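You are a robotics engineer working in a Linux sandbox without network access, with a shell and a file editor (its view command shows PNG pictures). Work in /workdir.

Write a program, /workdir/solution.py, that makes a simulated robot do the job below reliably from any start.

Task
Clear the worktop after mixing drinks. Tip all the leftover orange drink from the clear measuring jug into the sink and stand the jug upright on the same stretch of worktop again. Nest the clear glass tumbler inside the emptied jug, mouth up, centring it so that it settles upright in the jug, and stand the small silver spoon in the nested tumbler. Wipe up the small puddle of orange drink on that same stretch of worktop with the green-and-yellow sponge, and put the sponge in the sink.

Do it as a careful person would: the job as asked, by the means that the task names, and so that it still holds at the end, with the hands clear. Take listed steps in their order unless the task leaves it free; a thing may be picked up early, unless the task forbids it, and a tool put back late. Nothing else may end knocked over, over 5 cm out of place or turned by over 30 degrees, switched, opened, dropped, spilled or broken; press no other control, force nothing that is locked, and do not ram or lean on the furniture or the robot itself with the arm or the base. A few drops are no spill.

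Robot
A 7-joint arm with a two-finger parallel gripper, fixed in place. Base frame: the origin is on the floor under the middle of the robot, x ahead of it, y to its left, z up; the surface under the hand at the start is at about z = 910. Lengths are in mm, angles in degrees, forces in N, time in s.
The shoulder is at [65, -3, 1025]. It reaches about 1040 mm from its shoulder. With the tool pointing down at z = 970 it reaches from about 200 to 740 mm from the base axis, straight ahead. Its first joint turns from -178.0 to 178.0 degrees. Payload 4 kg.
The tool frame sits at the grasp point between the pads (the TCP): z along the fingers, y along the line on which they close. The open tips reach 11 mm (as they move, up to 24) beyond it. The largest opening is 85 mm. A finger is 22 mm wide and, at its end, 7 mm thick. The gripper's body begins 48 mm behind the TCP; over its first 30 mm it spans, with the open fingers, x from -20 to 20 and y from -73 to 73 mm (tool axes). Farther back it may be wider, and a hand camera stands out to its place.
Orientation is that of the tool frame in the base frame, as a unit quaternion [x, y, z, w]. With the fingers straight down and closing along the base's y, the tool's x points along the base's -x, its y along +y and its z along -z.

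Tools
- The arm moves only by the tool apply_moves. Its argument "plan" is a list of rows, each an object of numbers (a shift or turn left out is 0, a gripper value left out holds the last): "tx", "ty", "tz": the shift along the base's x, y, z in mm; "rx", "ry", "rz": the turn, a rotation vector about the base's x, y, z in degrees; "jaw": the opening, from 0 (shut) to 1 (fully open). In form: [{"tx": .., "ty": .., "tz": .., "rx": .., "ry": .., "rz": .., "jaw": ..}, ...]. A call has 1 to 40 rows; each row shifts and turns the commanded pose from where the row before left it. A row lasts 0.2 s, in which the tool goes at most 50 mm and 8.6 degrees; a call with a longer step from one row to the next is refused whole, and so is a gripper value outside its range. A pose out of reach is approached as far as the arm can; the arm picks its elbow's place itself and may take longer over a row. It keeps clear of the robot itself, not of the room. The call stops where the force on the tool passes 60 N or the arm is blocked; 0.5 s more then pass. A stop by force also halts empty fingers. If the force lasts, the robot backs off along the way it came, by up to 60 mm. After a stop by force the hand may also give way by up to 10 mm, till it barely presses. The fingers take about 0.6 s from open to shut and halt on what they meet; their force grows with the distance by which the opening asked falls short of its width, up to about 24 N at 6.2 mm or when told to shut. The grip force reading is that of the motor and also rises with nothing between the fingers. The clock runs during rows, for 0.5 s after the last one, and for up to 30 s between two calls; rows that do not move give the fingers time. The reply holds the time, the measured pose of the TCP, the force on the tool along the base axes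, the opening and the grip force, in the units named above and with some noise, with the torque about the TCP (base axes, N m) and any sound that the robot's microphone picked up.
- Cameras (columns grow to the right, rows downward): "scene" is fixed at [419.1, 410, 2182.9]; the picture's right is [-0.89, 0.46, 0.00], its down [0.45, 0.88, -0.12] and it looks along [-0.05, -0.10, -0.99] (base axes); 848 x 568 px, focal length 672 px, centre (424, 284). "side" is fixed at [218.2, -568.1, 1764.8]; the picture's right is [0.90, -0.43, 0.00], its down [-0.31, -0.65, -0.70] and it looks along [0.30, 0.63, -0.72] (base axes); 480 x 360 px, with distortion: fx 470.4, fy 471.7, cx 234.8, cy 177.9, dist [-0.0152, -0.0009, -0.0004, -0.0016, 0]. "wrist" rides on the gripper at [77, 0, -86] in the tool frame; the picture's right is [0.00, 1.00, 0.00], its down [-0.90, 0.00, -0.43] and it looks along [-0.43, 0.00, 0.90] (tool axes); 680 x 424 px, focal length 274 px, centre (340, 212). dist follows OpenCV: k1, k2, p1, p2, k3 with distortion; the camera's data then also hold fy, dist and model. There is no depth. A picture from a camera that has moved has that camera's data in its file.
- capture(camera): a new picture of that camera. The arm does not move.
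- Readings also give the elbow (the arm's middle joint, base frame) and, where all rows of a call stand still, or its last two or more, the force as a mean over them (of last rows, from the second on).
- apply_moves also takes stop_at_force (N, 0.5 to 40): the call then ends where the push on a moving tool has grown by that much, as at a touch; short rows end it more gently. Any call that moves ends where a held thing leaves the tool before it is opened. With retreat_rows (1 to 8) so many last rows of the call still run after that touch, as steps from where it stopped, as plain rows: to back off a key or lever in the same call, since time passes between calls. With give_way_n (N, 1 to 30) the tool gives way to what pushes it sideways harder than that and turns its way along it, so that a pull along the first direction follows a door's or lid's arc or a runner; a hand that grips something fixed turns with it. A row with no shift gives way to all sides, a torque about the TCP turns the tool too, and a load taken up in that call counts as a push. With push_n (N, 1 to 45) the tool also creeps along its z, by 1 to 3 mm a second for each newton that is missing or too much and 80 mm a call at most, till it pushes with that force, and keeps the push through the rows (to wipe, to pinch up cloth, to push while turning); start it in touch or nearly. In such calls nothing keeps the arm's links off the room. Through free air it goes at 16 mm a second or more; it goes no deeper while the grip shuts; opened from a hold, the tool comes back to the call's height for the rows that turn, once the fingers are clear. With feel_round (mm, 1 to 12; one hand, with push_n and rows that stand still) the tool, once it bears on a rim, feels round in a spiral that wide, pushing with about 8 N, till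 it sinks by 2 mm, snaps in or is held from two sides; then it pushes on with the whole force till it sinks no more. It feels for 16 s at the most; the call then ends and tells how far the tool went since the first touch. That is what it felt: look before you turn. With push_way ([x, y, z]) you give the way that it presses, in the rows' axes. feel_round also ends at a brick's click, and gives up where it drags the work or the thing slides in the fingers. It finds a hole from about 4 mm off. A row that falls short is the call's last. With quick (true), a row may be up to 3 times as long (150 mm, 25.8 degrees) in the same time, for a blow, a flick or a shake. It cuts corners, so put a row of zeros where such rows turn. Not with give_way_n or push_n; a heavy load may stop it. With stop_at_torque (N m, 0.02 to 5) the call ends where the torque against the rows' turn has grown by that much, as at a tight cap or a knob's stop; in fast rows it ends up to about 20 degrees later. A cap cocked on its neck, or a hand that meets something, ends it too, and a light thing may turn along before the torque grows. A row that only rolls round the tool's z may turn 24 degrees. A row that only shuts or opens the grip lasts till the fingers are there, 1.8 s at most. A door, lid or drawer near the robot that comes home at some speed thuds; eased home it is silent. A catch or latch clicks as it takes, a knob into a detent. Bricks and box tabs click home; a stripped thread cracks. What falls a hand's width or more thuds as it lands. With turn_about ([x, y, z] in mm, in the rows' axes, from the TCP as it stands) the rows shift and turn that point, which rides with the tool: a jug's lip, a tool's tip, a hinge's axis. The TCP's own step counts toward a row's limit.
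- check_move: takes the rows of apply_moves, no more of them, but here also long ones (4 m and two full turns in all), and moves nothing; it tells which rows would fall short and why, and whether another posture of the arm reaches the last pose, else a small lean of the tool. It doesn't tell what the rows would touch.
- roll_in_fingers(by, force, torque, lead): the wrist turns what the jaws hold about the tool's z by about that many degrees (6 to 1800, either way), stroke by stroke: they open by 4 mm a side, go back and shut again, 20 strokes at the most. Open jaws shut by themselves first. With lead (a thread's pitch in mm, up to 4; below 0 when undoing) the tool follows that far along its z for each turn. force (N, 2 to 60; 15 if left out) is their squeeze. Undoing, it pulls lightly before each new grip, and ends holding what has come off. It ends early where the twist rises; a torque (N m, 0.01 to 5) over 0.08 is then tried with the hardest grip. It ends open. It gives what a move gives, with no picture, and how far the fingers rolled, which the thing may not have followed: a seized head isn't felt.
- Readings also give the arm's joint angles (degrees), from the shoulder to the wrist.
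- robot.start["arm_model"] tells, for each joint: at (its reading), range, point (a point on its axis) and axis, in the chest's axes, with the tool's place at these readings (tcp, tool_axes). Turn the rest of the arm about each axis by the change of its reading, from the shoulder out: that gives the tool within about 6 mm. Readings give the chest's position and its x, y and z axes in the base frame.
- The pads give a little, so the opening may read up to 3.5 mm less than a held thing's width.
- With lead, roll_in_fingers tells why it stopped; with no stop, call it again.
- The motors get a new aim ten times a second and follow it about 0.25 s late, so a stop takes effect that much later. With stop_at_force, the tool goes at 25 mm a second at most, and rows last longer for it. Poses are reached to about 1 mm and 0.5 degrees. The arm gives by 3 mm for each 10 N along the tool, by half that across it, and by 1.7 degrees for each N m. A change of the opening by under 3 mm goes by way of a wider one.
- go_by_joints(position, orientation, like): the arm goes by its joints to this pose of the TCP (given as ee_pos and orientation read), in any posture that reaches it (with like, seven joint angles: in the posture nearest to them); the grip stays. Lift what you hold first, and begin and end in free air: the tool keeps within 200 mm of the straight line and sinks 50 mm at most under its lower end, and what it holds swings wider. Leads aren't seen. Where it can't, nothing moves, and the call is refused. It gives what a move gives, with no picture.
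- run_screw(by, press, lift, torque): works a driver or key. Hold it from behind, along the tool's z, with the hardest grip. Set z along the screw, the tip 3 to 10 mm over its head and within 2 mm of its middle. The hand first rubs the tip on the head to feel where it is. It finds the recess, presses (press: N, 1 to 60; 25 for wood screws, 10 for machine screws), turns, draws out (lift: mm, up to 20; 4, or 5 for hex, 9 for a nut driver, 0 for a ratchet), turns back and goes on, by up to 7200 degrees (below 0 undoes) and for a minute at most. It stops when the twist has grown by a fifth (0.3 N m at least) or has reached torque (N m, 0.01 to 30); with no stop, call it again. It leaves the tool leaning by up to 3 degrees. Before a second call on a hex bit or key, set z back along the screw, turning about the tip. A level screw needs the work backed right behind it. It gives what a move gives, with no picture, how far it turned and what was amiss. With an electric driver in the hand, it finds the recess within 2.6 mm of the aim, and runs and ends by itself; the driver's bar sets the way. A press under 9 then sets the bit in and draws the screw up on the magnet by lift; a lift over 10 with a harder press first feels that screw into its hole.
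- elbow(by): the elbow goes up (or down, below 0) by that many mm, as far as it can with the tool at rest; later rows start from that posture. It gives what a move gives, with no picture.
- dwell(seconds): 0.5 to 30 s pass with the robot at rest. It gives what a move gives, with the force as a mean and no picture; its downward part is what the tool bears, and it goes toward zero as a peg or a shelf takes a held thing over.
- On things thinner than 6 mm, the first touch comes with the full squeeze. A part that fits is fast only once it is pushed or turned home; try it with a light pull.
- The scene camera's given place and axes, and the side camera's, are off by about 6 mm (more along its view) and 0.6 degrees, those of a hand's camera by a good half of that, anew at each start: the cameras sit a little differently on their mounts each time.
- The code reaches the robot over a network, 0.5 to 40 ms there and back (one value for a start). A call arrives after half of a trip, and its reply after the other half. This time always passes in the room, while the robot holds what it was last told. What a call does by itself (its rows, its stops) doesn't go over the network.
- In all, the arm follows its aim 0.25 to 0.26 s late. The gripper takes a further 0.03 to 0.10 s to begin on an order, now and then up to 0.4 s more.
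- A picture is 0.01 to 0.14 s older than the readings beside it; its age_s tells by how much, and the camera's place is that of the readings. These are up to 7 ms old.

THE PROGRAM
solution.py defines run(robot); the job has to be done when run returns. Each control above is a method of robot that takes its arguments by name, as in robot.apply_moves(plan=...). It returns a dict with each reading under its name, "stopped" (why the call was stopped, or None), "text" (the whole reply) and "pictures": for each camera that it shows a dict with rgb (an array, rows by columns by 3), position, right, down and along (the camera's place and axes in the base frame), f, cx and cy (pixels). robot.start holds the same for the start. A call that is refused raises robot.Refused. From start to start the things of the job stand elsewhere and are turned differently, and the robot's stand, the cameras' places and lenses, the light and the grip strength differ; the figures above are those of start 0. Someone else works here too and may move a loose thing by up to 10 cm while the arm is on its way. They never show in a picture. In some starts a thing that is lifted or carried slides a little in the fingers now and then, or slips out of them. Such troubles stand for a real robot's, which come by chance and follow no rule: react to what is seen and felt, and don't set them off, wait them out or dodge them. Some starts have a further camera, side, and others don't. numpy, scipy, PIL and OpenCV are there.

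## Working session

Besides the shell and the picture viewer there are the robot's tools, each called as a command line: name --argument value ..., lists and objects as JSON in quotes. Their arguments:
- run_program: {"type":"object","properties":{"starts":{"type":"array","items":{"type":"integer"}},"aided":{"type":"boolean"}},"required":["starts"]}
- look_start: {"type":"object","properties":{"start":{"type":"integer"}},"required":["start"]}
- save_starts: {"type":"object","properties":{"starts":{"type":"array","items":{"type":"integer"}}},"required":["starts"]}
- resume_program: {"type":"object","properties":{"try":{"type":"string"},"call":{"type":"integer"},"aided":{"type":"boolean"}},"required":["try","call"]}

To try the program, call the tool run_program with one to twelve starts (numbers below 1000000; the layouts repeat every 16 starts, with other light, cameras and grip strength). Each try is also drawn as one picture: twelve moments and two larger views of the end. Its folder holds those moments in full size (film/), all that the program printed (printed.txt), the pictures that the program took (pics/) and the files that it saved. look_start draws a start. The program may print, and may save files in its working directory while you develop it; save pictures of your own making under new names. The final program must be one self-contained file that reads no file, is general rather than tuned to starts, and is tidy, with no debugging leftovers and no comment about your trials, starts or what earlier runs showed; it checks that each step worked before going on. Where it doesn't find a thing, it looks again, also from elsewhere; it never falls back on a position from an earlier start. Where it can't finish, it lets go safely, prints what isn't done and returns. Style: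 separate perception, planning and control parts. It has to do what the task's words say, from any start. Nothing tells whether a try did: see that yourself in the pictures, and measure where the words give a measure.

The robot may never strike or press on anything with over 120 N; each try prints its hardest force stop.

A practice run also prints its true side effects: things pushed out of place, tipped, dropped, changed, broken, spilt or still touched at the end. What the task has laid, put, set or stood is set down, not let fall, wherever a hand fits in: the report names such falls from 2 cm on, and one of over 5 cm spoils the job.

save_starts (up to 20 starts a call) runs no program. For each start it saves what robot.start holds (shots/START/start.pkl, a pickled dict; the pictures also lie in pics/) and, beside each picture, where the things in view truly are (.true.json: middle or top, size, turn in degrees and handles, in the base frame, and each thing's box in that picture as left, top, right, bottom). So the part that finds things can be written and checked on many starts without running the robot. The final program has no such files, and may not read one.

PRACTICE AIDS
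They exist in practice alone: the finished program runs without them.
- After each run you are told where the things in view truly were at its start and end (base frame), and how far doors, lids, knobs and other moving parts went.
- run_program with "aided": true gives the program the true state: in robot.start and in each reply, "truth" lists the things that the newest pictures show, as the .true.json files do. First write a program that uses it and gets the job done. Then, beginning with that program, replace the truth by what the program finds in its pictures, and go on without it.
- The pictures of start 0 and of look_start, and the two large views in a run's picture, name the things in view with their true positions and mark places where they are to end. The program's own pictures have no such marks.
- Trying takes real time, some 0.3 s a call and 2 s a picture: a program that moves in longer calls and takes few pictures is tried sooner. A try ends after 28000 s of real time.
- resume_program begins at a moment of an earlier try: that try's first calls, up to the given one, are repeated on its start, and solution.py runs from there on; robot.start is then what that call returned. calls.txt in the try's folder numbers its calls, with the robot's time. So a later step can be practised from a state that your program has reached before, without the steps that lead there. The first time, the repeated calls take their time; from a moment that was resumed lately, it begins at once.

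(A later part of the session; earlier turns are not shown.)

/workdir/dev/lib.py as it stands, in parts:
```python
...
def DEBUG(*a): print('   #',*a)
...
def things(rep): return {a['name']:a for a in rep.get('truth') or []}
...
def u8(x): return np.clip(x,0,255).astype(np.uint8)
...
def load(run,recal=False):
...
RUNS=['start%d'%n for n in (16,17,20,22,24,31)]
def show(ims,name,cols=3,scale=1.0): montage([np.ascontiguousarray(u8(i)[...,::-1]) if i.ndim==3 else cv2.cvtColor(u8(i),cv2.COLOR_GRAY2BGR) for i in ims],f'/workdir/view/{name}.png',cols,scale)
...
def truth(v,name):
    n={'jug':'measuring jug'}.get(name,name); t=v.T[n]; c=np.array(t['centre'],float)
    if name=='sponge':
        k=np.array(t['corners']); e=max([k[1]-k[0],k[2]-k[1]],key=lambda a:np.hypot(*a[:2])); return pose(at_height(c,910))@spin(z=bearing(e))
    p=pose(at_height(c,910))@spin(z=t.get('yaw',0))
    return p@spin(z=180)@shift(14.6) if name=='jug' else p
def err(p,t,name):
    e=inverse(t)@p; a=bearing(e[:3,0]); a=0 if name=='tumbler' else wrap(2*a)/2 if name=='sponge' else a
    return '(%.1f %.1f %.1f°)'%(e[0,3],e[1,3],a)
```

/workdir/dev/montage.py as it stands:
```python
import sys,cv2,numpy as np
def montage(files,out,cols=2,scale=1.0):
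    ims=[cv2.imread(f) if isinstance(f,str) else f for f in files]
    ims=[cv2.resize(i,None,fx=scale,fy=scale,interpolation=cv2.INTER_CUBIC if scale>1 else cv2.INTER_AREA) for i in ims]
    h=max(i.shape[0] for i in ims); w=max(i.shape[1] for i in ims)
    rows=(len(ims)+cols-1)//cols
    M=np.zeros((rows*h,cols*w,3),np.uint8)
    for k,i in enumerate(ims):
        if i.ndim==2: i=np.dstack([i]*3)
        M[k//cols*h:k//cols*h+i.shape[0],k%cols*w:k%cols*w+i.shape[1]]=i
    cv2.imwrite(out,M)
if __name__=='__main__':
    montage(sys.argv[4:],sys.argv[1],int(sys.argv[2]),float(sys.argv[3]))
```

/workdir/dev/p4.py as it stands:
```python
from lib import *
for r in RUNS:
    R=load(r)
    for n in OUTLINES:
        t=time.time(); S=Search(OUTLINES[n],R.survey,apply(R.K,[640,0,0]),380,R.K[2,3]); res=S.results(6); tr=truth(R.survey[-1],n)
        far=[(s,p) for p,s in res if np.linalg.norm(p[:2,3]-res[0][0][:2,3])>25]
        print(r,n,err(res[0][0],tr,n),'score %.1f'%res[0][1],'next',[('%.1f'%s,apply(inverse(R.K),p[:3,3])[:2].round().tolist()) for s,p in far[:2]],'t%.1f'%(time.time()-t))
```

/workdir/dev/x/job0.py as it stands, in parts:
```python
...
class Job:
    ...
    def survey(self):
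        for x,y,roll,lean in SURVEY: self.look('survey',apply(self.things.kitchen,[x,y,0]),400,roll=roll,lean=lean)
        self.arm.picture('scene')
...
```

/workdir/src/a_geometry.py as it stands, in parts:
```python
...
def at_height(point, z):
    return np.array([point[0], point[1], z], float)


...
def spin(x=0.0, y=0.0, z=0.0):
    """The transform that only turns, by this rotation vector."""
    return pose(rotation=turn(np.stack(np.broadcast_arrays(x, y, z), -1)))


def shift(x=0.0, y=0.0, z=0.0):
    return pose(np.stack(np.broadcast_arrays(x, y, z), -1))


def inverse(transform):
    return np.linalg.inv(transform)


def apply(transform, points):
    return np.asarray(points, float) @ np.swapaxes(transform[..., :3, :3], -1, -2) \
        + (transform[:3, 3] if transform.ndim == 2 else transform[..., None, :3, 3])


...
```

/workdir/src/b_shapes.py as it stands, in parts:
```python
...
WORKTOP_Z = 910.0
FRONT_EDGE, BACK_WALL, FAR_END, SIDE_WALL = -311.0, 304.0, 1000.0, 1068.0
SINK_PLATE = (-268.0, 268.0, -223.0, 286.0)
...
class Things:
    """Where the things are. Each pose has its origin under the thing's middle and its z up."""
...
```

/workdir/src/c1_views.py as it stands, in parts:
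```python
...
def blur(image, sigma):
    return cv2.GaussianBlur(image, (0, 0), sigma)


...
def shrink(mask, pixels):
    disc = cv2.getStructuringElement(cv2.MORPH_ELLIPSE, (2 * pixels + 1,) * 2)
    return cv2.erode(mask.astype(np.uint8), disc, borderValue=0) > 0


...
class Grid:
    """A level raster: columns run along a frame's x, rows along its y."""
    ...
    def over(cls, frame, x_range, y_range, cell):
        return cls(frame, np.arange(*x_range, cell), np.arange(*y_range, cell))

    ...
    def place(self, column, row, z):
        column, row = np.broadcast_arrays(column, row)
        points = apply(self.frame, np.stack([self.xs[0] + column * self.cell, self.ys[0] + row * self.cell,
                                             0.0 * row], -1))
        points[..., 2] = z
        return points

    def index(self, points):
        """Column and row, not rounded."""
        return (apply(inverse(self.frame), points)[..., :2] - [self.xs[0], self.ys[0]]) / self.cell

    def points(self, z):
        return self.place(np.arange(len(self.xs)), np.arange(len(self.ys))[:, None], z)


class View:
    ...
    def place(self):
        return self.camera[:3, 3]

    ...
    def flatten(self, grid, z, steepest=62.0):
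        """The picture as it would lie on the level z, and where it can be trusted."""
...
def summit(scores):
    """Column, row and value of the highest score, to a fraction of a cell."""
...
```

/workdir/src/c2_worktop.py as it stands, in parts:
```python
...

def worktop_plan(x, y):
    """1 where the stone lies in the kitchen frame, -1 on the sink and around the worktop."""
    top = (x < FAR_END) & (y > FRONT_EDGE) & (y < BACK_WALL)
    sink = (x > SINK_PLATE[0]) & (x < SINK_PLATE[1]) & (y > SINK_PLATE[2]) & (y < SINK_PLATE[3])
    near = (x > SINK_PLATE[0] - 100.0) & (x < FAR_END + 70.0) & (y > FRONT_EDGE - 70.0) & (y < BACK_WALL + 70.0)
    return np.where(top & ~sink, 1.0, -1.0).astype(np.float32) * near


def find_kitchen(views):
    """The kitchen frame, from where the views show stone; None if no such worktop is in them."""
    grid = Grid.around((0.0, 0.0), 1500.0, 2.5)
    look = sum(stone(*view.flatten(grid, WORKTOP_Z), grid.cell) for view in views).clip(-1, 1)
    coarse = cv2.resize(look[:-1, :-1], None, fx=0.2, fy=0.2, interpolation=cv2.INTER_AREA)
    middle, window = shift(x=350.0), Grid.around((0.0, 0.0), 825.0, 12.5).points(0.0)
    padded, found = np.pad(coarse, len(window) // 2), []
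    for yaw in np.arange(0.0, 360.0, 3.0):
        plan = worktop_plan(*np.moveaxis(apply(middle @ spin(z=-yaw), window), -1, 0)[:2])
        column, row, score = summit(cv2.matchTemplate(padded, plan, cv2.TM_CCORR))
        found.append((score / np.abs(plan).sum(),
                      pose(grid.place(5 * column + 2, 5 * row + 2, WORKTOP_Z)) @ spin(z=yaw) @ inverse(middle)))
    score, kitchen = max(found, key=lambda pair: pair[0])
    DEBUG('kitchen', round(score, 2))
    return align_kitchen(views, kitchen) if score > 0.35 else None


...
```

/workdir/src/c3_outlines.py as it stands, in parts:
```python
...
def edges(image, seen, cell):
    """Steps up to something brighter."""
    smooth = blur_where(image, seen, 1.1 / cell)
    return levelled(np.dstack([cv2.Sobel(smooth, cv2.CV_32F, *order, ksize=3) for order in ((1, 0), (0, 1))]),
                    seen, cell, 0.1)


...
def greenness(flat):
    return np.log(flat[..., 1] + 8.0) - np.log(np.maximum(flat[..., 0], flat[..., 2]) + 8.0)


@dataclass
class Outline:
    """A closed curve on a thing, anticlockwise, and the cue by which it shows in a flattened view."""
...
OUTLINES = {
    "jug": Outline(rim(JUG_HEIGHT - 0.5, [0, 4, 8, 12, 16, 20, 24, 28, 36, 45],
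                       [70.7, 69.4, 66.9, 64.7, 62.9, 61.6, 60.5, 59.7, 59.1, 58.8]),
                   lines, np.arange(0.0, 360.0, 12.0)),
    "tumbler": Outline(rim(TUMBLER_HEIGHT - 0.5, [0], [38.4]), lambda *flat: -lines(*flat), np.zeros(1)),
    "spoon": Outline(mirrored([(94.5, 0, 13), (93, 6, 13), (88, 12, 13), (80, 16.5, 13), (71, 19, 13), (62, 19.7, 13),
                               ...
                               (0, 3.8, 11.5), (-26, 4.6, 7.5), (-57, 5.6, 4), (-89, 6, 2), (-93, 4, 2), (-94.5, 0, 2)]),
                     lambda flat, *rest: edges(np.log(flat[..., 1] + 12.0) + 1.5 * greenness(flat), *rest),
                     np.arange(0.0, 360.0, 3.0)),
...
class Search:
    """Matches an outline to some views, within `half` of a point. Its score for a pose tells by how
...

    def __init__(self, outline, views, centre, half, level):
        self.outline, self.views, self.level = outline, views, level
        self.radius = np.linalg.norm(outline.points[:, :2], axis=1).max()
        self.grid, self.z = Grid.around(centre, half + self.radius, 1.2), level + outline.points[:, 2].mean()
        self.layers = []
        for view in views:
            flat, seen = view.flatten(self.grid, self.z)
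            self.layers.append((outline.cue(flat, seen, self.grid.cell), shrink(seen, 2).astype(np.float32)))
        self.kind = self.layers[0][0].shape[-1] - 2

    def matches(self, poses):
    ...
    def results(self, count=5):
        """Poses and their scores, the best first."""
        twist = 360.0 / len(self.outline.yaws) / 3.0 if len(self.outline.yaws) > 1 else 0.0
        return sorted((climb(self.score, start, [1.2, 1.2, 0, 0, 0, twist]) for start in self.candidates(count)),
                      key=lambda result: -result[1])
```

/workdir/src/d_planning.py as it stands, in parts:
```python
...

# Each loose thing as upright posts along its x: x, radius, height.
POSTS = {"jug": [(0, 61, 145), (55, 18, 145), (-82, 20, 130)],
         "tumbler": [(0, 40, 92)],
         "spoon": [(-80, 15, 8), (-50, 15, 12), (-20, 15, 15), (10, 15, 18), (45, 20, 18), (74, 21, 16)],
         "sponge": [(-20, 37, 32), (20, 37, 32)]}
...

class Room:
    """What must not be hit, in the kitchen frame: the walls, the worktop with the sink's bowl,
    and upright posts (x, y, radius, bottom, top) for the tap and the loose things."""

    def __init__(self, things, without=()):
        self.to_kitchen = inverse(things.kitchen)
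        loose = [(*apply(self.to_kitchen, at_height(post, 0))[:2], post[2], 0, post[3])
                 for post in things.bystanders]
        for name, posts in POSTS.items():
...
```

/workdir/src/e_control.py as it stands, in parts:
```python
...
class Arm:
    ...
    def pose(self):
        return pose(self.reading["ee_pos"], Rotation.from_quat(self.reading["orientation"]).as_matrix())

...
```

View /workdir/view/a.png

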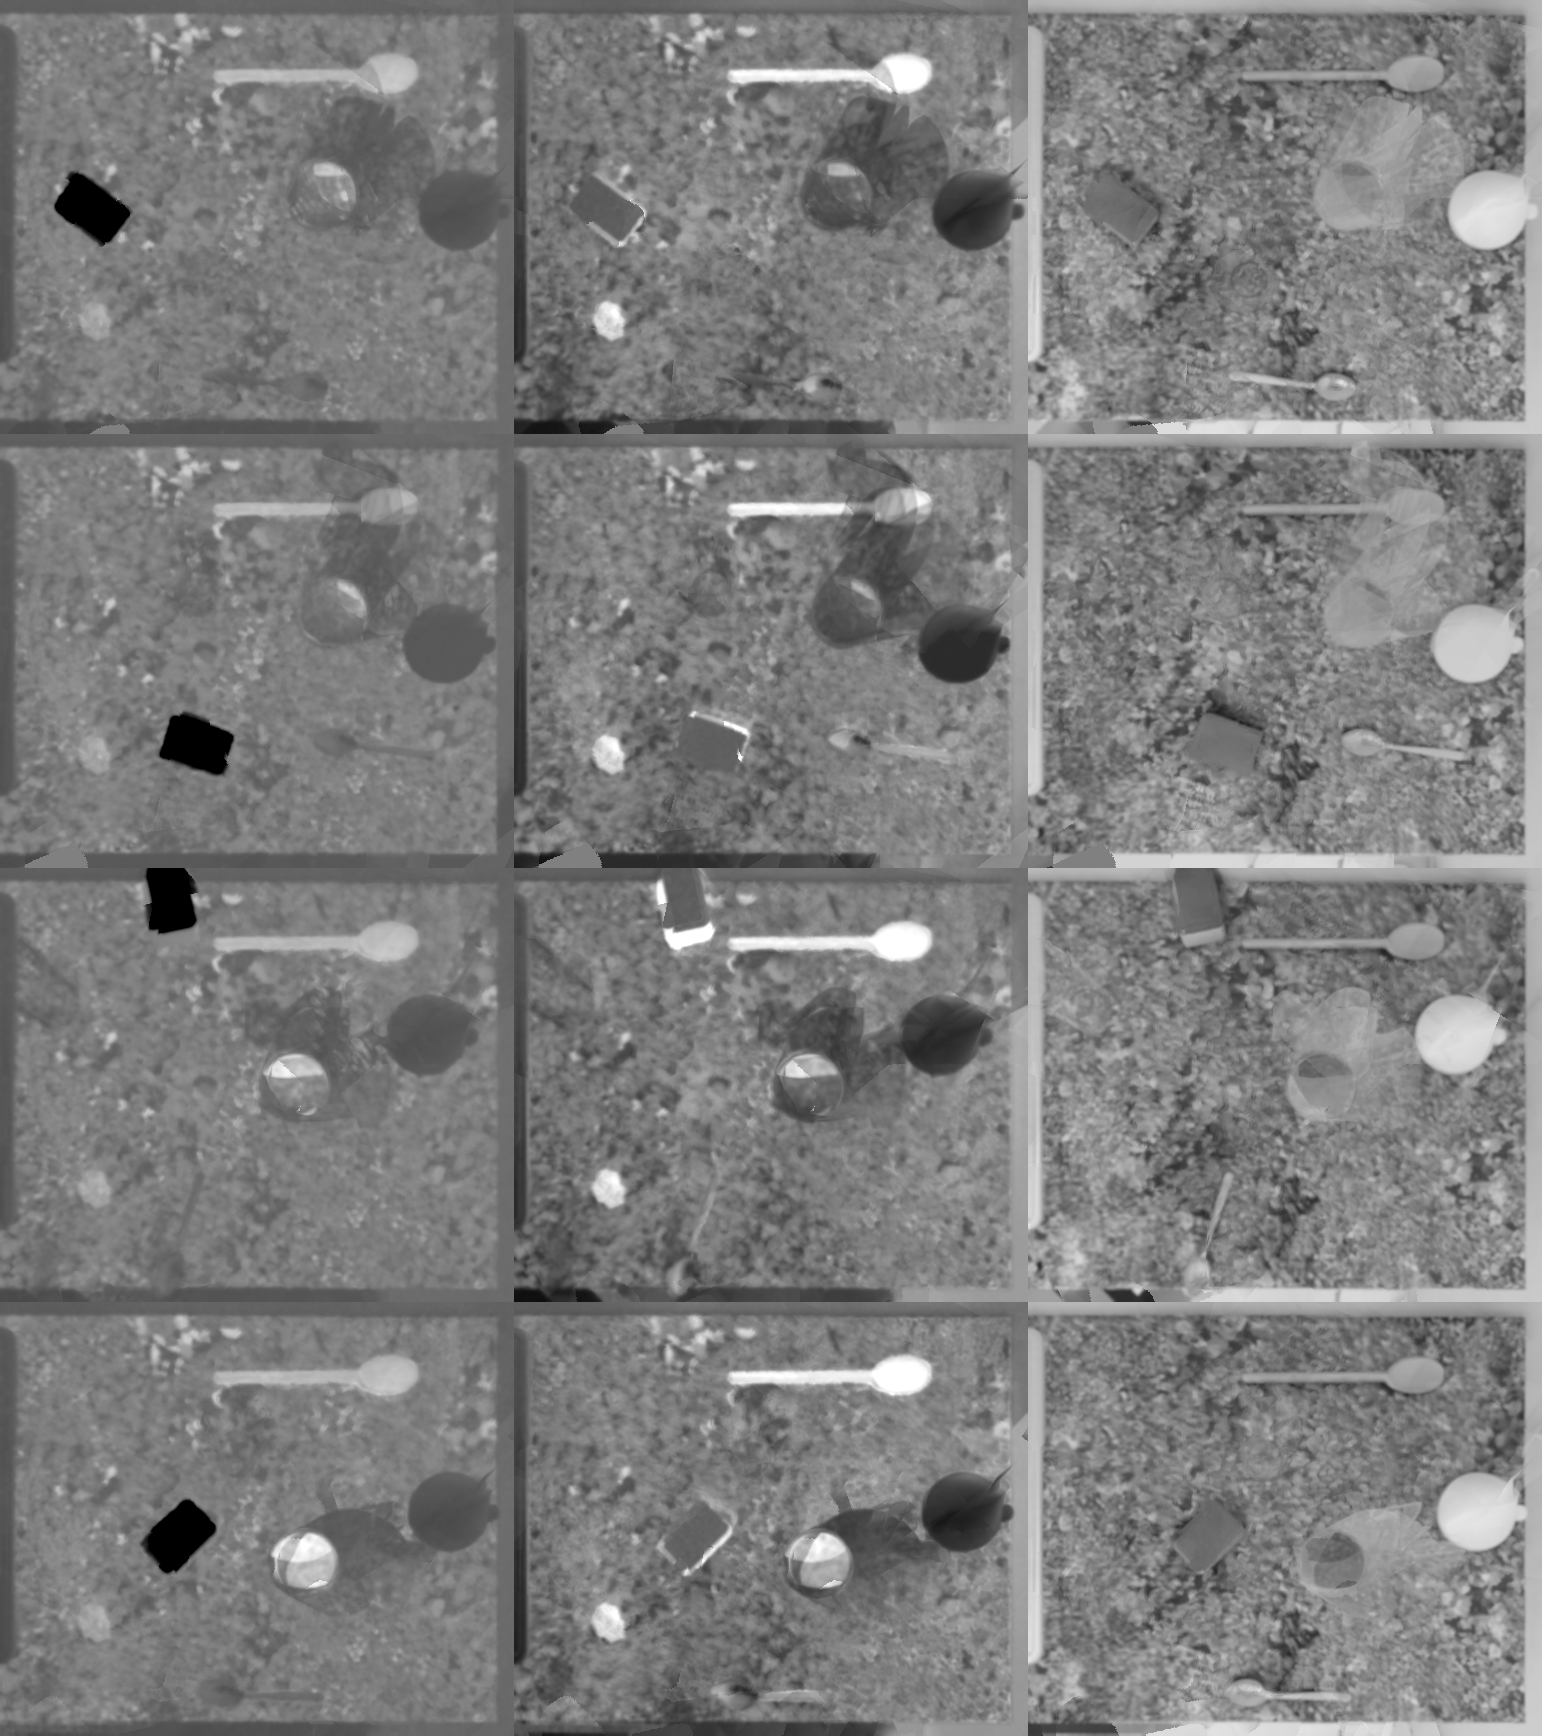

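```bash
cd /workdir && python3 - <<'E'
p='/workdir/src/c3_outlines.py'; s=open(p).read()
s=s.replace("+ 1.5 * greenness(flat), *rest)","+ 3.5 * greenness(flat), *rest)")
s=s.replace('''    def __init__(self, outline, views, centre, half, level):
        self.outline, self.views, self.level = outline, views, level
''','''    def __init__(self, name, views, kitchen, centre, half, level=None):
        outline, level = OUTLINES[name], kitchen[2, 3] if level is None else level
        self.outline, self.views, self.level = outline, views, level
''')
s=s.replace('''        self.layers = []
        for view in views:
            flat, seen = view.flatten(self.grid, self.z)
''','''        self.layers = []
        for view in views:
            flat, seen = view.flatten(self.grid, self.z)
            if name == "spoon":
                seen &= on_stone(kitchen, self.grid.points(self.z), 3.0)
''')
open(p,'w').write(s)
p='/workdir/src/c2_worktop.py'; s=open(p).read()
a=s.index('def worktop_plan'); b=s.index('def find_kitchen')
s=s[:a]+'''def on_stone(kitchen, points, margin=0.0):
    """Which points are over the stone, at least `margin` from its edges and from the sink."""
    x, y, _ = np.moveaxis(apply(inverse(kitchen), points), -1, 0)
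    left, right, front, back = SINK_PLATE
    inside = np.minimum(FAR_END - x, np.minimum(y - FRONT_EDGE, BACK_WALL - y))
    off_sink = np.maximum(np.maximum(left - x, x - right), np.maximum(front - y, y - back))
    return np.minimum(inside, off_sink) > margin


'''+s[b:]
s=s.replace('''        plan = worktop_plan(*np.moveaxis(apply(middle @ spin(z=-yaw), window), -1, 0)[:2])
''','''        kitchen = spin(z=yaw) @ shift(x=-350.0)
        near = (np.abs(apply(spin(z=-yaw), window)) < [720.0, 380.0, 1.0]).all(-1)
        plan = (near * (2.0 * on_stone(kitchen, window) - 1.0)).astype(np.float32)
''').replace('''        found.append((score / np.abs(plan).sum(),
                      pose(grid.place(5 * column + 2, 5 * row + 2, WORKTOP_Z)) @ spin(z=yaw) @ inverse(middle)))''','''        found.append((score / near.sum(), pose(grid.place(5 * column + 2, 5 * row + 2, WORKTOP_Z)) @ kitchen))''').replace('''    middle, window = shift(x=350.0), Grid''','''    window = Grid''')
open(p,'w').write(s)
E
sed -i 's/Search(OUTLINES\[n\],R.survey,apply(R.K,\[640,0,0\]),380,R.K\[2,3\])/Search(n,R.survey,R.K,apply(R.K,[640,0,0]),380)/; s/for n in OUTLINES:/for n in sys.argv[1:]:/' dev/p4.py; python3 dev/p4.py spoon
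cat > dev/p6.py <<'E'
from lib import *
for r in sys.argv[1:] or RUNS:
    R=load(r)
    for v in R.V:
        *tag,n=v.tag.split(' '); tag=' '.join(tag)
        if (tag in('standoff','near','released','check','over') and n in OUTLINES) and (tag,n) not in (('check','spoon'),):
            tr=truth(v,n); t=time.time(); res=Search(n,[v],R.K,tr[:3,3],120).results(4)
            far=[s for p,s in res if np.linalg.norm(p[:2,3]-res[0][0][:2,3])>12]
            print(r,v.call,v.tag,err(res[0][0],tr,n),'%.1f'%res[0][1],'next %.1f'%(far or [0])[0],end=' | ')
    print()
E
python3 dev/p6.py | sed 's/start[0-9]* //2g'
```

```text
start16 spoon (-0.5 0.2 -0.2°) score 39.3 next [('20.5', [594.0, 205.0]), ('20.5', [629.0, 205.0])] t4.8
start17 spoon (-0.3 0.6 -0.8°) score 44.3 next [('18.3', [748.0, -166.0]), ('18.1', [727.0, -68.0])] t4.9
start20 spoon (-0.3 -0.6 -0.2°) score 45.2 next [('22.4', [607.0, 202.0]), ('19.8', [622.0, 205.0])] t4.8
start22 spoon (-2.3 0.3 -0.2°) score 32.8 next [('26.0', [745.0, 205.0]), ('21.8', [644.0, 205.0])] t4.6
start24 spoon (-0.5 -0.9 -0.0°) score 32.3 next [('16.0', [775.0, 208.0]), ('14.6', [754.0, 206.0])] t5.1
start31 spoon (-1.6 0.7 -0.0°) score 35.7 next [('28.2', [745.0, 205.0]), ('23.0', [730.0, 205.0])] t5.1
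start16 20 standoff jug (-0.3 1.1 -1.6°) 14.6 next 6.6 | 23 near jug (0.1 0.9 1.9°) 14.5 next 6.2 | 45 released jug (1.2 0.5 0.0°) 15.4 next 5.8 | 48 check jug (0.4 0.1 1.0°) 16.6 next 6.9 | 52 standoff tumbler (-0.5 -0.5 0.0°) 9.8 next 5.2 | 55 near tumbler (-1.0 -0.7 0.0°) 10.9 next 5.7 | 64 over jug (0.8 -0.1 1.3°) 14.7 next 7.7 | 77 standoff spoon (-1.4 0.6 -0.2°) 20.0 next 11.8 | 80 near spoon (-1.5 0.4 -0.2°) 18.9 next 12.1 | 112 standoff sponge (-2.9 0.7 -0.1°) 12.7 next 7.7 | 115 near sponge (-2.6 0.8 -0.1°) 13.3 next 8.2 | 
start17 23 standoff jug (0.1 0.2 -0.6°) 15.5 next 6.6 | 26 near jug (0.2 0.0 -1.4°) 15.9 next 6.0 | 48 released jug (0.8 0.5 0.2°) 17.0 next 8.7 | 51 check jug (0.6 0.3 -0.4°) 15.4 next 7.0 | 55 standoff tumbler (-1.4 -1.7 0.0°) 13.3 next 5.3 | 58 near tumbler (-1.4 -1.7 0.0°) 12.0 next 4.9 | 67 over jug (0.4 -0.8 -1.4°) 13.5 next 6.9 | 81 standoff spoon (-0.3 0.1 -0.4°) 19.7 next 12.4 | 84 near spoon (2.2 -1.7 -2.0°) 13.4 next 10.8 | 
start20 21 standoff jug (-0.6 -0.5 0.8°) 13.1 next 6.8 | 24 near jug (-0.4 -0.4 -0.0°) 11.7 next 7.3 | 46 released jug (-1.8 -0.1 6.0°) 14.9 next 6.5 | 49 check jug (-1.6 -0.3 2.6°) 15.7 next 6.7 | 52 standoff tumbler (-0.7 -1.3 0.0°) 10.6 next 5.0 | 55 near tumbler (-0.7 -1.3 0.0°) 11.8 next 5.6 | 64 over jug (-1.4 0.2 -29.0°) 11.1 next 7.8 | 79 standoff spoon (-0.4 -0.0 -0.0°) 20.8 next 11.3 | 82 near spoon (-0.2 0.1 -0.0°) 20.2 next 11.7 | 97 released spoon (0.1 0.1 0.6°) 21.2 next 11.0 | 104 standoff spoon (2.6 -1.1 0.6°) 17.9 next 10.6 | 107 near spoon (-0.7 -1.0 0.6°) 16.2 next 11.8 | 138 standoff sponge (-1.4 -0.8 -0.1°) 12.7 next 8.5 | 141 near sponge (-2.2 -0.6 -0.1°) 13.2 next 10.0 | 
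start22 18 standoff jug (1.5 0.4 -0.6°) 15.6 next 6.3 | 21 near jug (1.1 0.6 3.0°) 16.1 next 6.6 | 
start24 21 standoff jug (0.6 0.4 -0.0°) 14.9 next 6.5 | 24 near jug (0.5 0.2 1.4°) 14.3 next 6.3 | 46 released jug (0.7 0.7 0.0°) 15.1 next 7.3 | 52 check jug (0.2 0.6 1.0°) 14.3 next 6.9 | 56 standoff tumbler (-0.5 0.0 0.0°) 15.1 next 4.1 | 59 near tumbler (0.2 -0.3 0.0°) 11.6 next 4.9 | 73 released tumbler (0.2 -0.2 0.0°) 16.5 next 5.6 | 78 standoff tumbler (-0.0 -0.3 0.0°) 11.4 next 5.1 | 81 near tumbler (-0.2 0.2 0.0°) 7.9 next 5.5 | 90 over jug (0.4 0.9 1.0°) 13.6 next 8.2 | 104 standoff spoon (0.6 -1.3 -0.4°) 17.3 next 14.7 | 107 near spoon (-79.9 -1.0 179.8°) 14.3 next 13.7 | 140 standoff sponge (0.3 0.5 -0.2°) 15.1 next 9.1 | 143 near sponge (1.0 0.1 -0.8°) 14.5 next 9.6 | 
start31 21 standoff jug (1.2 0.7 -3.7°) 16.1 next 6.4 | 24 near jug (0.6 1.1 -2.6°) 16.2 next 7.0 | 46 released jug (-0.4 0.3 4.6°) 14.3 next 6.8 | 49 check jug (0.1 0.4 0.8°) 12.6 next 6.4 | 52 standoff tumbler (0.7 0.4 0.0°) 12.5 next 5.7 | 55 near tumbler (0.5 0.5 0.0°) 10.1 next 4.5 | 69 released tumbler (0.6 0.4 0.0°) 12.6 next 5.9 | 74 standoff tumbler (0.9 0.7 0.0°) 8.3 next 4.9 | 77 near tumbler (0.5 1.4 0.0°) 6.2 next 4.9 | 86 over jug (-0.1 -0.1 -0.0°) 11.7 next 7.5 | 100 standoff spoon (-2.4 0.9 -0.2°) 19.7 next 15.0 | 103 near spoon (-2.5 1.1 -0.0°) 17.8 next 14.0 | 134 standoff sponge (-0.5 0.5 -0.5°) 14.6 next 8.9 | 137 near sponge (-1.4 0.6 0.3°) 14.0 next 9.1 | 
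```

```bash
cd /workdir && cat >> src/c2_worktop.py <<'E'


def opened(mask, pixels):
    """The parts of a mask that a disc of this radius fits into."""
    disc = cv2.getStructuringElement(cv2.MORPH_ELLIPSE, (2 * pixels + 1,) * 2)
    return cv2.morphologyEx(mask.astype(np.uint8), cv2.MORPH_OPEN, disc) > 0


def grown(mask, pixels):
    return ~shrink(np.pad(~mask, pixels, constant_values=True), pixels)[pixels:-pixels, pixels:-pixels]


def stone_colour(view, kitchen):
    grid = Grid.over(kitchen, (SINK_PLATE[1], FAR_END), (FRONT_EDGE, BACK_WALL), 3.0)
    flat, seen = view.flatten(grid, kitchen[2, 3])
    return np.median(np.log(blur(flat, 0.7)[seen] + 8.0), 0) if seen.any() else np.zeros(3)


def tints(flat, colour):
    """How much brighter, redder and yellower a flattened view is than the stone of that colour."""
    red, green, blue = np.moveaxis(np.log(blur(flat, 1.0) + 8.0) - colour, -1, 0)
    return (red + green + blue) / 3.0, red - green, 0.5 * (red + green) - blue


def footprints(things, grid, margin):
    """The cells under the job's own things."""
    points, under = grid.points(0.0)[..., :2], False
    for name, posts in POSTS.items():
        if getattr(things, name) is not None:
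            for x, radius, _ in posts:
                under |= np.linalg.norm(points - apply(getattr(things, name), [x, 0, 0])[:2], axis=-1) < radius + margin
    return under


def find_bystanders(views, things):
    """Posts that cover whatever else stands on the worktop, carved level by level from all the views."""
    grid = Grid.over(things.kitchen, (SINK_PLATE[1], FAR_END), (FRONT_EDGE, BACK_WALL), 2.0)
    colours = [stone_colour(view, things.kitchen) for view in views]
    allowed, levels = on_stone(things.kitchen, grid.points(0.0), 10.0) & ~footprints(things, grid, 8.0), []
    for height in np.arange(5.0, 200.0, 20.0):
        solid = seeing = 0
        for view, colour in zip(views, colours):
            flat, seen = view.flatten(grid, things.level + height)
            bright, red, _ = tints(flat, colour)
            solid, seeing = solid + (seen & ((bright > 0.55) | (red > 0.08) & (bright > 0.1))), seeing + seen
        mask = opened(allowed & (seeing > 1) & (solid > (0.99 if levels else 0.45) * seeing), 1 if levels else 2)
        if not levels:
            labels, _ = ndimage.label(mask)
            mask &= (np.bincount(labels.ravel()) * grid.cell ** 2 > 700.0)[labels]
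        if not mask.any():
            break
        levels.append((height + 20.0, mask))
        allowed = grown(mask, 1)
    posts, covered = [], np.zeros(allowed.shape, np.uint8)
    for height, mask in reversed(levels):
        depth = cv2.distanceTransform(mask.astype(np.uint8), cv2.DIST_L2, 5)
        while (mask & (covered == 0)).sum() > 15:
            gain = blur((mask & (covered == 0)).astype(np.float32), 8.0) > 0.02
            row, column = np.unravel_index(np.argmax(depth * (gain & (covered == 0))), depth.shape)
            radius = depth[row, column] + 4.0
            posts.append((*grid.place(column, row, 0.0)[:2], radius * grid.cell, height))
            cv2.circle(covered, (int(column), int(row)), int(radius + 2), 1, -1)
    return posts


def wetness(views, things, grid):
    """How strongly the drink's yellow tints each cell of the stone; NaN where no view shows it."""
    layers = []
    for view in views:
        flat, seen = view.flatten(grid, things.level)
        bright, red, yellow = tints(flat, stone_colour(view, things.kitchen))
        layers.append(np.where(seen & (bright < 0.8), yellow - 1.3 * np.maximum(red, 0.0), np.nan))
    layers = np.sort(layers, 0)
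    count = np.isfinite(layers).sum(0)
    return np.take_along_axis(layers, np.maximum(count - 1, 0)[None] // 2, 0)[0]


def find_puddle(views, things):
    """The puddle's pose and radius, or None."""
    grid = Grid.over(things.kitchen, (SINK_PLATE[1], FAR_END), (FRONT_EDGE, BACK_WALL), 2.0)
    points = grid.points(things.level)
    free = on_stone(things.kitchen, points, 4.0) & ~footprints(things, grid, 8.0)
    for x, y, radius, _ in things.bystanders:
        free &= np.hypot(points[..., 0] - x, points[..., 1] - y) > radius + 8.0
    wet = np.where(free, np.nan_to_num(wetness(views, things, grid)), 0.0).astype(np.float32)
    column, row, strength = summit(blur(np.minimum(wet, 0.25), 6.0))
    DEBUG('puddle', round(strength, 3))
    if strength < 0.06:
        return None
    labels, _ = ndimage.label(opened(blur(wet, 1.5) > 0.4 * strength, 2))
    rows, columns = np.nonzero(labels == labels[round(row), round(column)])
    (column, row), radius = cv2.minEnclosingCircle(np.column_stack([columns, rows]).astype(np.float32))
    return pose(grid.place(column, row, things.level)), radius * grid.cell
E
python3 - <<'E'
import re
# POSTS belongs with the shapes
p='/workdir/src/d_planning.py'; s=open(p).read()
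a=s.index('# Each loose thing as upright posts'); b=s.index('class Room:')
blk=s[a:b]; s=s[:a]+s[b:]; open(p,'w').write(s)
p='/workdir/src/b_shapes.py'; s=open(p).read()
s=s.replace('@dataclass\nclass Things',blk+'@dataclass\nclass Things'); open(p,'w').write(s)
p='/workdir/src/c3_outlines.py'; s=open(p).read()
s=s.replace('''@dataclass
class Outline:''','''def silver_edges(flat, seen, cell):
    """Steps up to something bright that is not wood."""
    green = greenness(blur(flat, 1.2 / cell))
    wood = opened(green < np.median(green[seen]) - 0.08, round(3.0 / cell)) if seen.any() else seen
    return edges(np.log(flat[..., 1] + 12.0) + 2.0 * greenness(flat), seen, cell) * ~grown(wood, round(5.0 / cell))[..., None]


@dataclass
class Outline:''').replace('''                     lambda flat, *rest: edges(np.log(flat[..., 1] + 12.0) + 3.5 * greenness(flat), *rest),
                     np.arange''','''                     silver_edges, np.arange''')
open(p,'w').write(s)
E
python3 dev/p4.py spoon
cat > dev/p7.py <<'E'
from lib import *
ims=[]
for r in sys.argv[1:] or RUNS:
    R=load(r); th=Things(R.K,**{n:truth(R.survey[-1],n) for n in OUTLINES}); t=time.time(); th.bystanders=find_bystanders(R.survey,th); pd=find_puddle(R.survey,th); Ki=inverse(R.K)
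    print(r,len(th.bystanders),[(*apply(Ki,at_height(b,0))[:2].round().astype(int).tolist(),round(b[2]),round(b[3])) for b in th.bystanders if b[3]>30],pd and (apply(Ki,pd[0][:3,3]),pd[1]),'t%.1f'%(time.time()-t))
    g=Grid.over(R.K,(250,1020),(-330,320),1.5); im=np.ascontiguousarray(u8(R.S[0].flatten(g,915)[0]*1.3))
    for x,y,rad,h in th.bystanders+[(*pd[0][:2,3],pd[1],0)]: cv2.circle(im,tuple(g.index(np.array([x,y,0])).round().astype(int).tolist()),int(rad/1.5),(0,255,255) if h<30 else (255,0,255),1)
    ims.append(im[::-1])
show(ims,'a',3,1.0)
E
python3 dev/p7.py
```

```text
start16 spoon (-0.5 0.2 -0.2°) score 39.2 next [('19.3', [606.0, -248.0]), ('19.0', [575.0, -245.0])] t5.7
start17 spoon (-0.1 0.4 -0.8°) score 44.1 next [('17.8', [748.0, -166.0]), ('17.7', [727.0, -68.0])] t5.2
start20 spoon (-0.3 -0.6 -0.2°) score 45.0 next [('19.6', [685.0, -140.0]), ('17.9', [866.0, -159.0])] t5.0
start22 spoon (-2.3 0.3 -0.2°) score 32.7 next [('14.2', [553.0, -140.0]), ('13.5', [548.0, -153.0])] t4.9
start24 spoon (-0.5 -0.9 -0.0°) score 32.3 next [('14.2', [813.0, -214.0]), ('14.1', [793.0, -198.0])] t4.9
start31 spoon (-1.6 0.7 -0.0°) score 35.8 next [('15.2', [556.0, 139.0]), ('14.0', [688.0, -270.0])] t4.9
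Still running in the background as job /tmp/bash_jobs.1000/3596d5822d84 (pid 2660).
```

View /workdir/view/a.png

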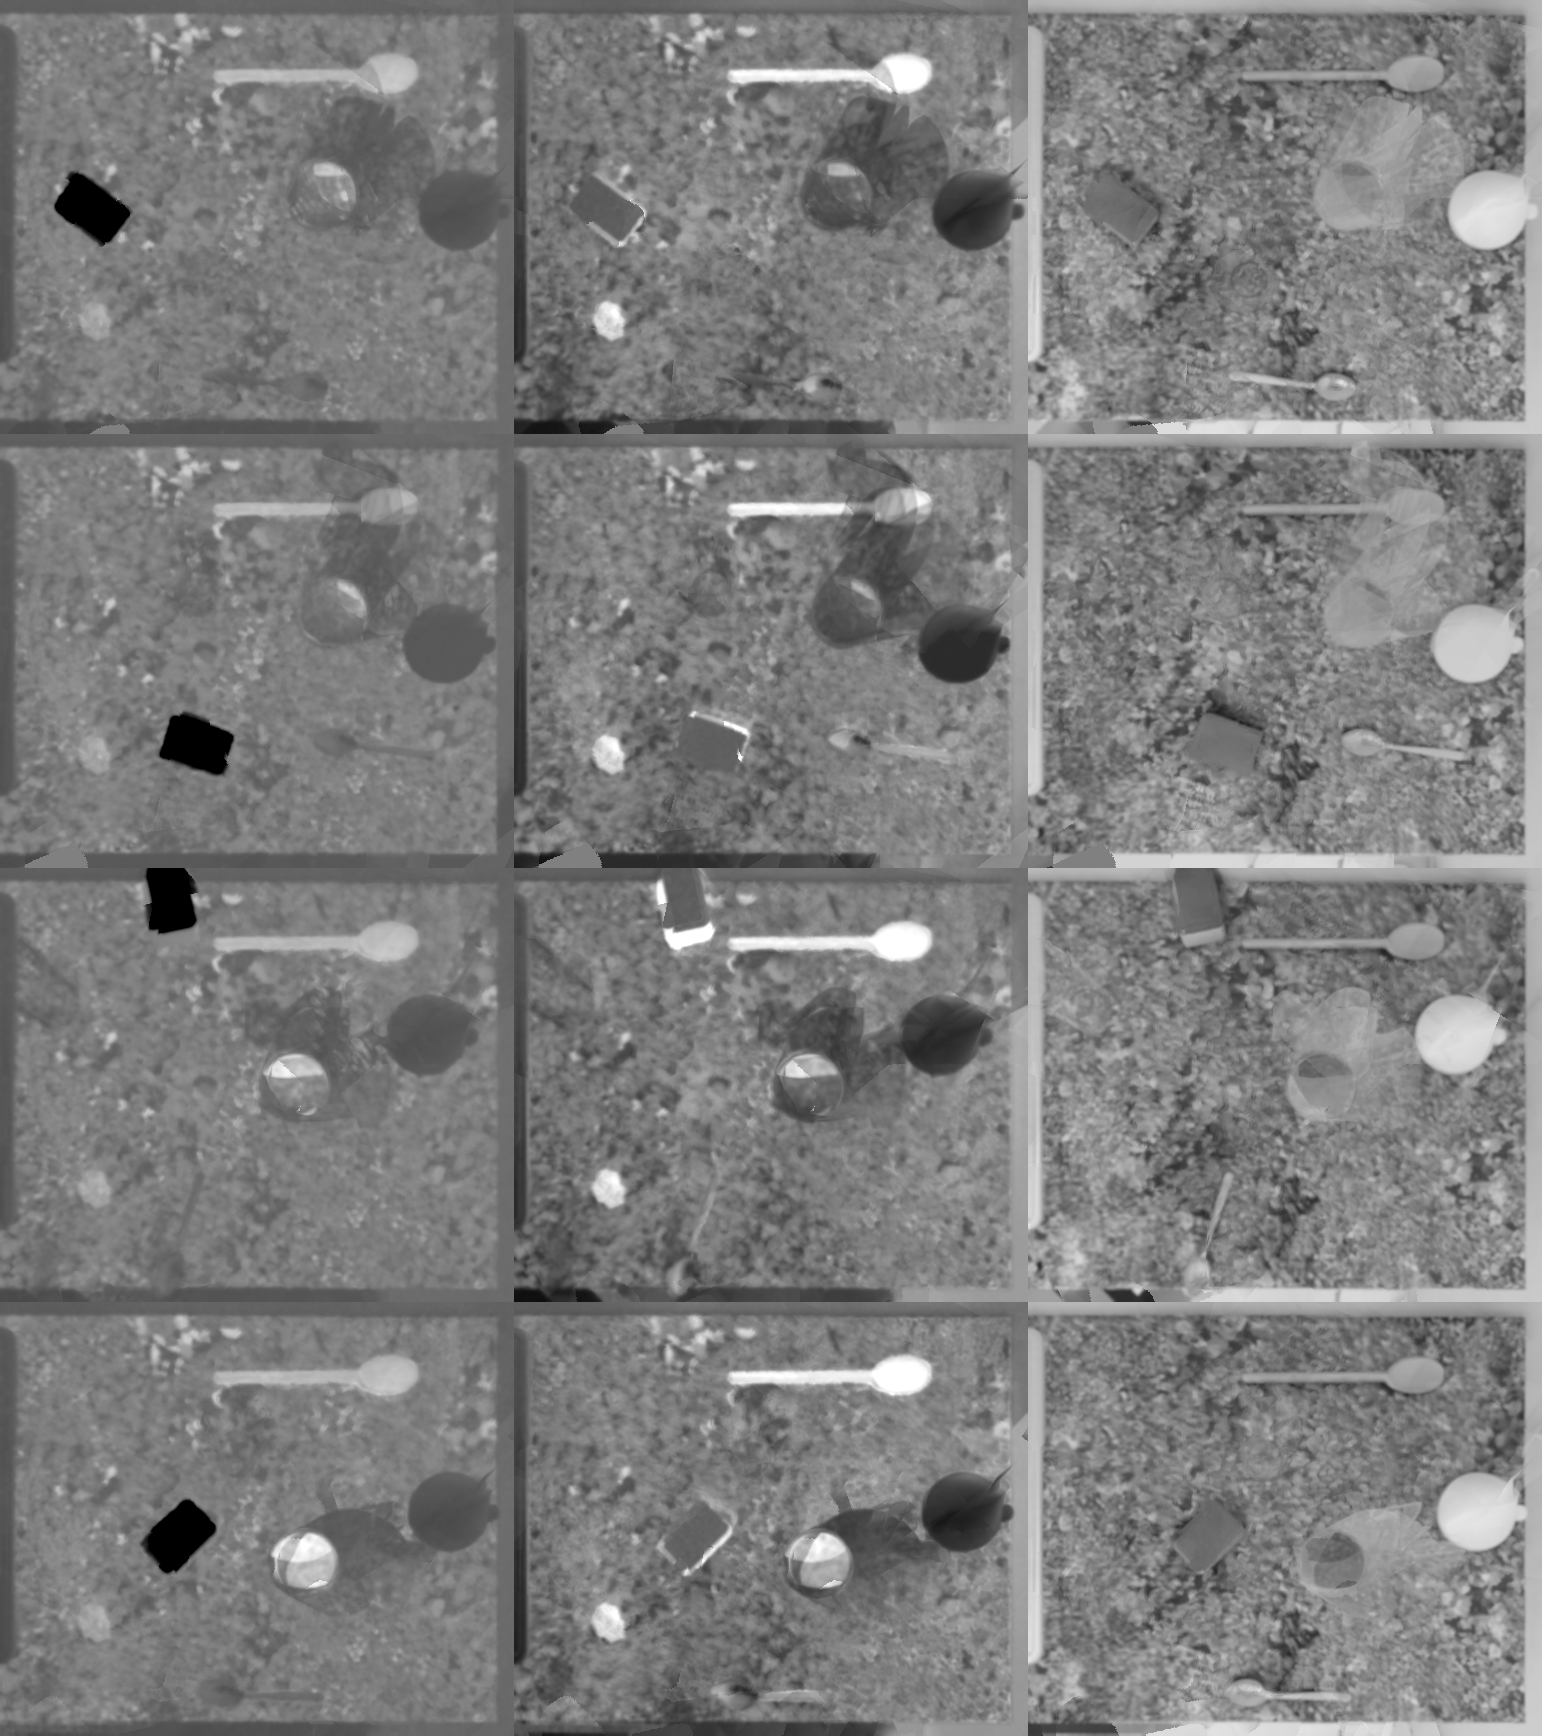

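```bash
cd /workdir && kill -- -$(cat /tmp/bash_jobs.1000/3596d5822d84/pid); python3 - <<'E'
p='/workdir/src/c2_worktop.py'; s=open(p).read()
a=s.index('    posts, covered = [], np.zeros'); b=s.index('    return posts')
s=s[:a]+'''    posts, bare = [], np.ones(allowed.shape, np.uint8)
    for height, mask in reversed(levels):
        depth = cv2.distanceTransform(mask.astype(np.uint8), cv2.DIST_L2, 5)
        while (depth * bare).max() > 1.2:
            row, column = np.unravel_index(np.argmax(depth * bare), depth.shape)
            radius = depth[row, column] + 3.0
            posts.append((*grid.place(column, row, 0.0)[:2], radius * grid.cell, height))
            cv2.circle(bare, (int(column), int(row)), int(radius + 4), 0, -1)
'''+s[b:]
open(p,'w').write(s)
E
timeout 200 python3 dev/p7.py
```

```text
   # puddle 0.08
start16 32 [(918, -17, 10, 165), (934, -3, 12, 145), (900, -35, 12, 145), (920, -37, 10, 125), (882, -25, 9, 125), (898, -15, 18, 105), (936, -27, 10, 105), (916, 7, 13, 85), (960, -29, 12, 85), (954, -9, 22, 65), (936, 17, 18, 65), (896, 11, 14, 65), (816, 187, 9, 65), (970, 17, 18, 45), (818, 203, 18, 45), (912, 29, 14, 45), (984, -11, 14, 45), (842, 205, 13, 45), (938, -45, 12, 45)] (array([ 394.3, -160.3,    0. ]), np.float64(29.221572875976562)) t1.1
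   # puddle 0.089
start17 27 [(886, 55, 10, 145), (850, 19, 13, 125), (866, 33, 20, 105), (896, 39, 14, 85), (838, 37, 12, 85), (868, 61, 10, 85), (872, 5, 9, 85), (900, 67, 9, 85), (882, 73, 17, 65), (888, 15, 16, 65), (848, 55, 16, 65), (912, 55, 12, 65), (914, 75, 20, 45), (834, 203, 18, 45), (858, 77, 15, 45), (918, 35, 14, 45), (936, 49, 10, 45), (796, 199, 9, 45)] (array([ 394.7, -159.2,    0. ]), np.float64(28.304655075073242)) t1.3
   # puddle 0.091
start20 33 [(910, -3, 10, 145), (862, -25, 10, 125), (880, -15, 19, 105), (926, 7, 9, 105), (894, 7, 12, 85), (882, -41, 10, 85), (906, -21, 10, 85), (858, -1, 9, 85), (924, -15, 16, 65), (912, 17, 16, 65), (874, 11, 14, 65), (900, -39, 10, 65), (942, -1, 10, 65), (940, 17, 18, 45), (918, -37, 16, 45), (892, 27, 15, 45), (960, -3, 12, 45), (946, -19, 12, 45)] (array([ 394., -158.,    0.]), np.float64(29.68184471130371)) t1.1
   # puddle 0.092
start22 36 [(888, 65, 10, 145), (850, 31, 9, 125), (874, 51, 14, 105), (852, 47, 10, 105), (856, 65, 10, 85), (866, 29, 9, 85), (834, 45, 9, 85), (900, 79, 9, 85), (872, 75, 22, 65), (906, 63, 19, 65), (884, 31, 12, 65), (812, 187, 10, 65), (824, 201, 22, 45), (902, 37, 18, 45), (918, 87, 18, 45), (892, 95, 14, 45), (932, 59, 12, 45), (796, 199, 12, 45), (852, 203, 9, 45)] (array([ 391.8, -159.9,    0. ]), np.float64(29.439218521118164)) t1.0
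   # puddle 0.108
start24 35 [(886, 27, 10, 145), (844, -5, 12, 125), (862, 5, 9, 125), (848, 15, 10, 105), (868, 21, 10, 105), (882, 9, 9, 105), (864, -11, 18, 85), (900, 15, 12, 85), (854, 33, 9, 85), (900, 39, 9, 85), (872, 39, 22, 65), (888, -7, 16, 65), (914, 27, 12, 65), (822, 185, 10, 65), (832, 25, 9, 65), (834, 199, 22, 45), (916, 47, 18, 45), (910, -1, 16, 45), (804, 197, 15, 45), (892, 59, 12, 45), (934, 23, 12, 45), (840, 41, 10, 45)] (array([ 395. , -158.6,    0. ]), np.float64(29.722476959228516)) t1.1
   # puddle 0.095
start31 43 [(906, -13, 10, 165), (920, -1, 12, 145), (870, -23, 13, 125), (892, -27, 10, 125), (886, -9, 16, 105), (934, 11, 9, 105), (902, 9, 14, 85), (936, -21, 10, 85), (862, -1, 10, 85), (918, -27, 16, 65), (942, -3, 16, 65), (876, 13, 14, 65), (920, 23, 13, 65), (898, -45, 12, 65), (818, 187, 10, 65), (958, -19, 9, 65), (952, 17, 19, 45), (822, 205, 18, 45), (900, 31, 16, 45), (846, 199, 14, 45), (798, 199, 13, 45), (970, -3, 12, 45)] (array([ 395., -158.,    0.]), np.float64(30.232633590698242)) t1.1
```

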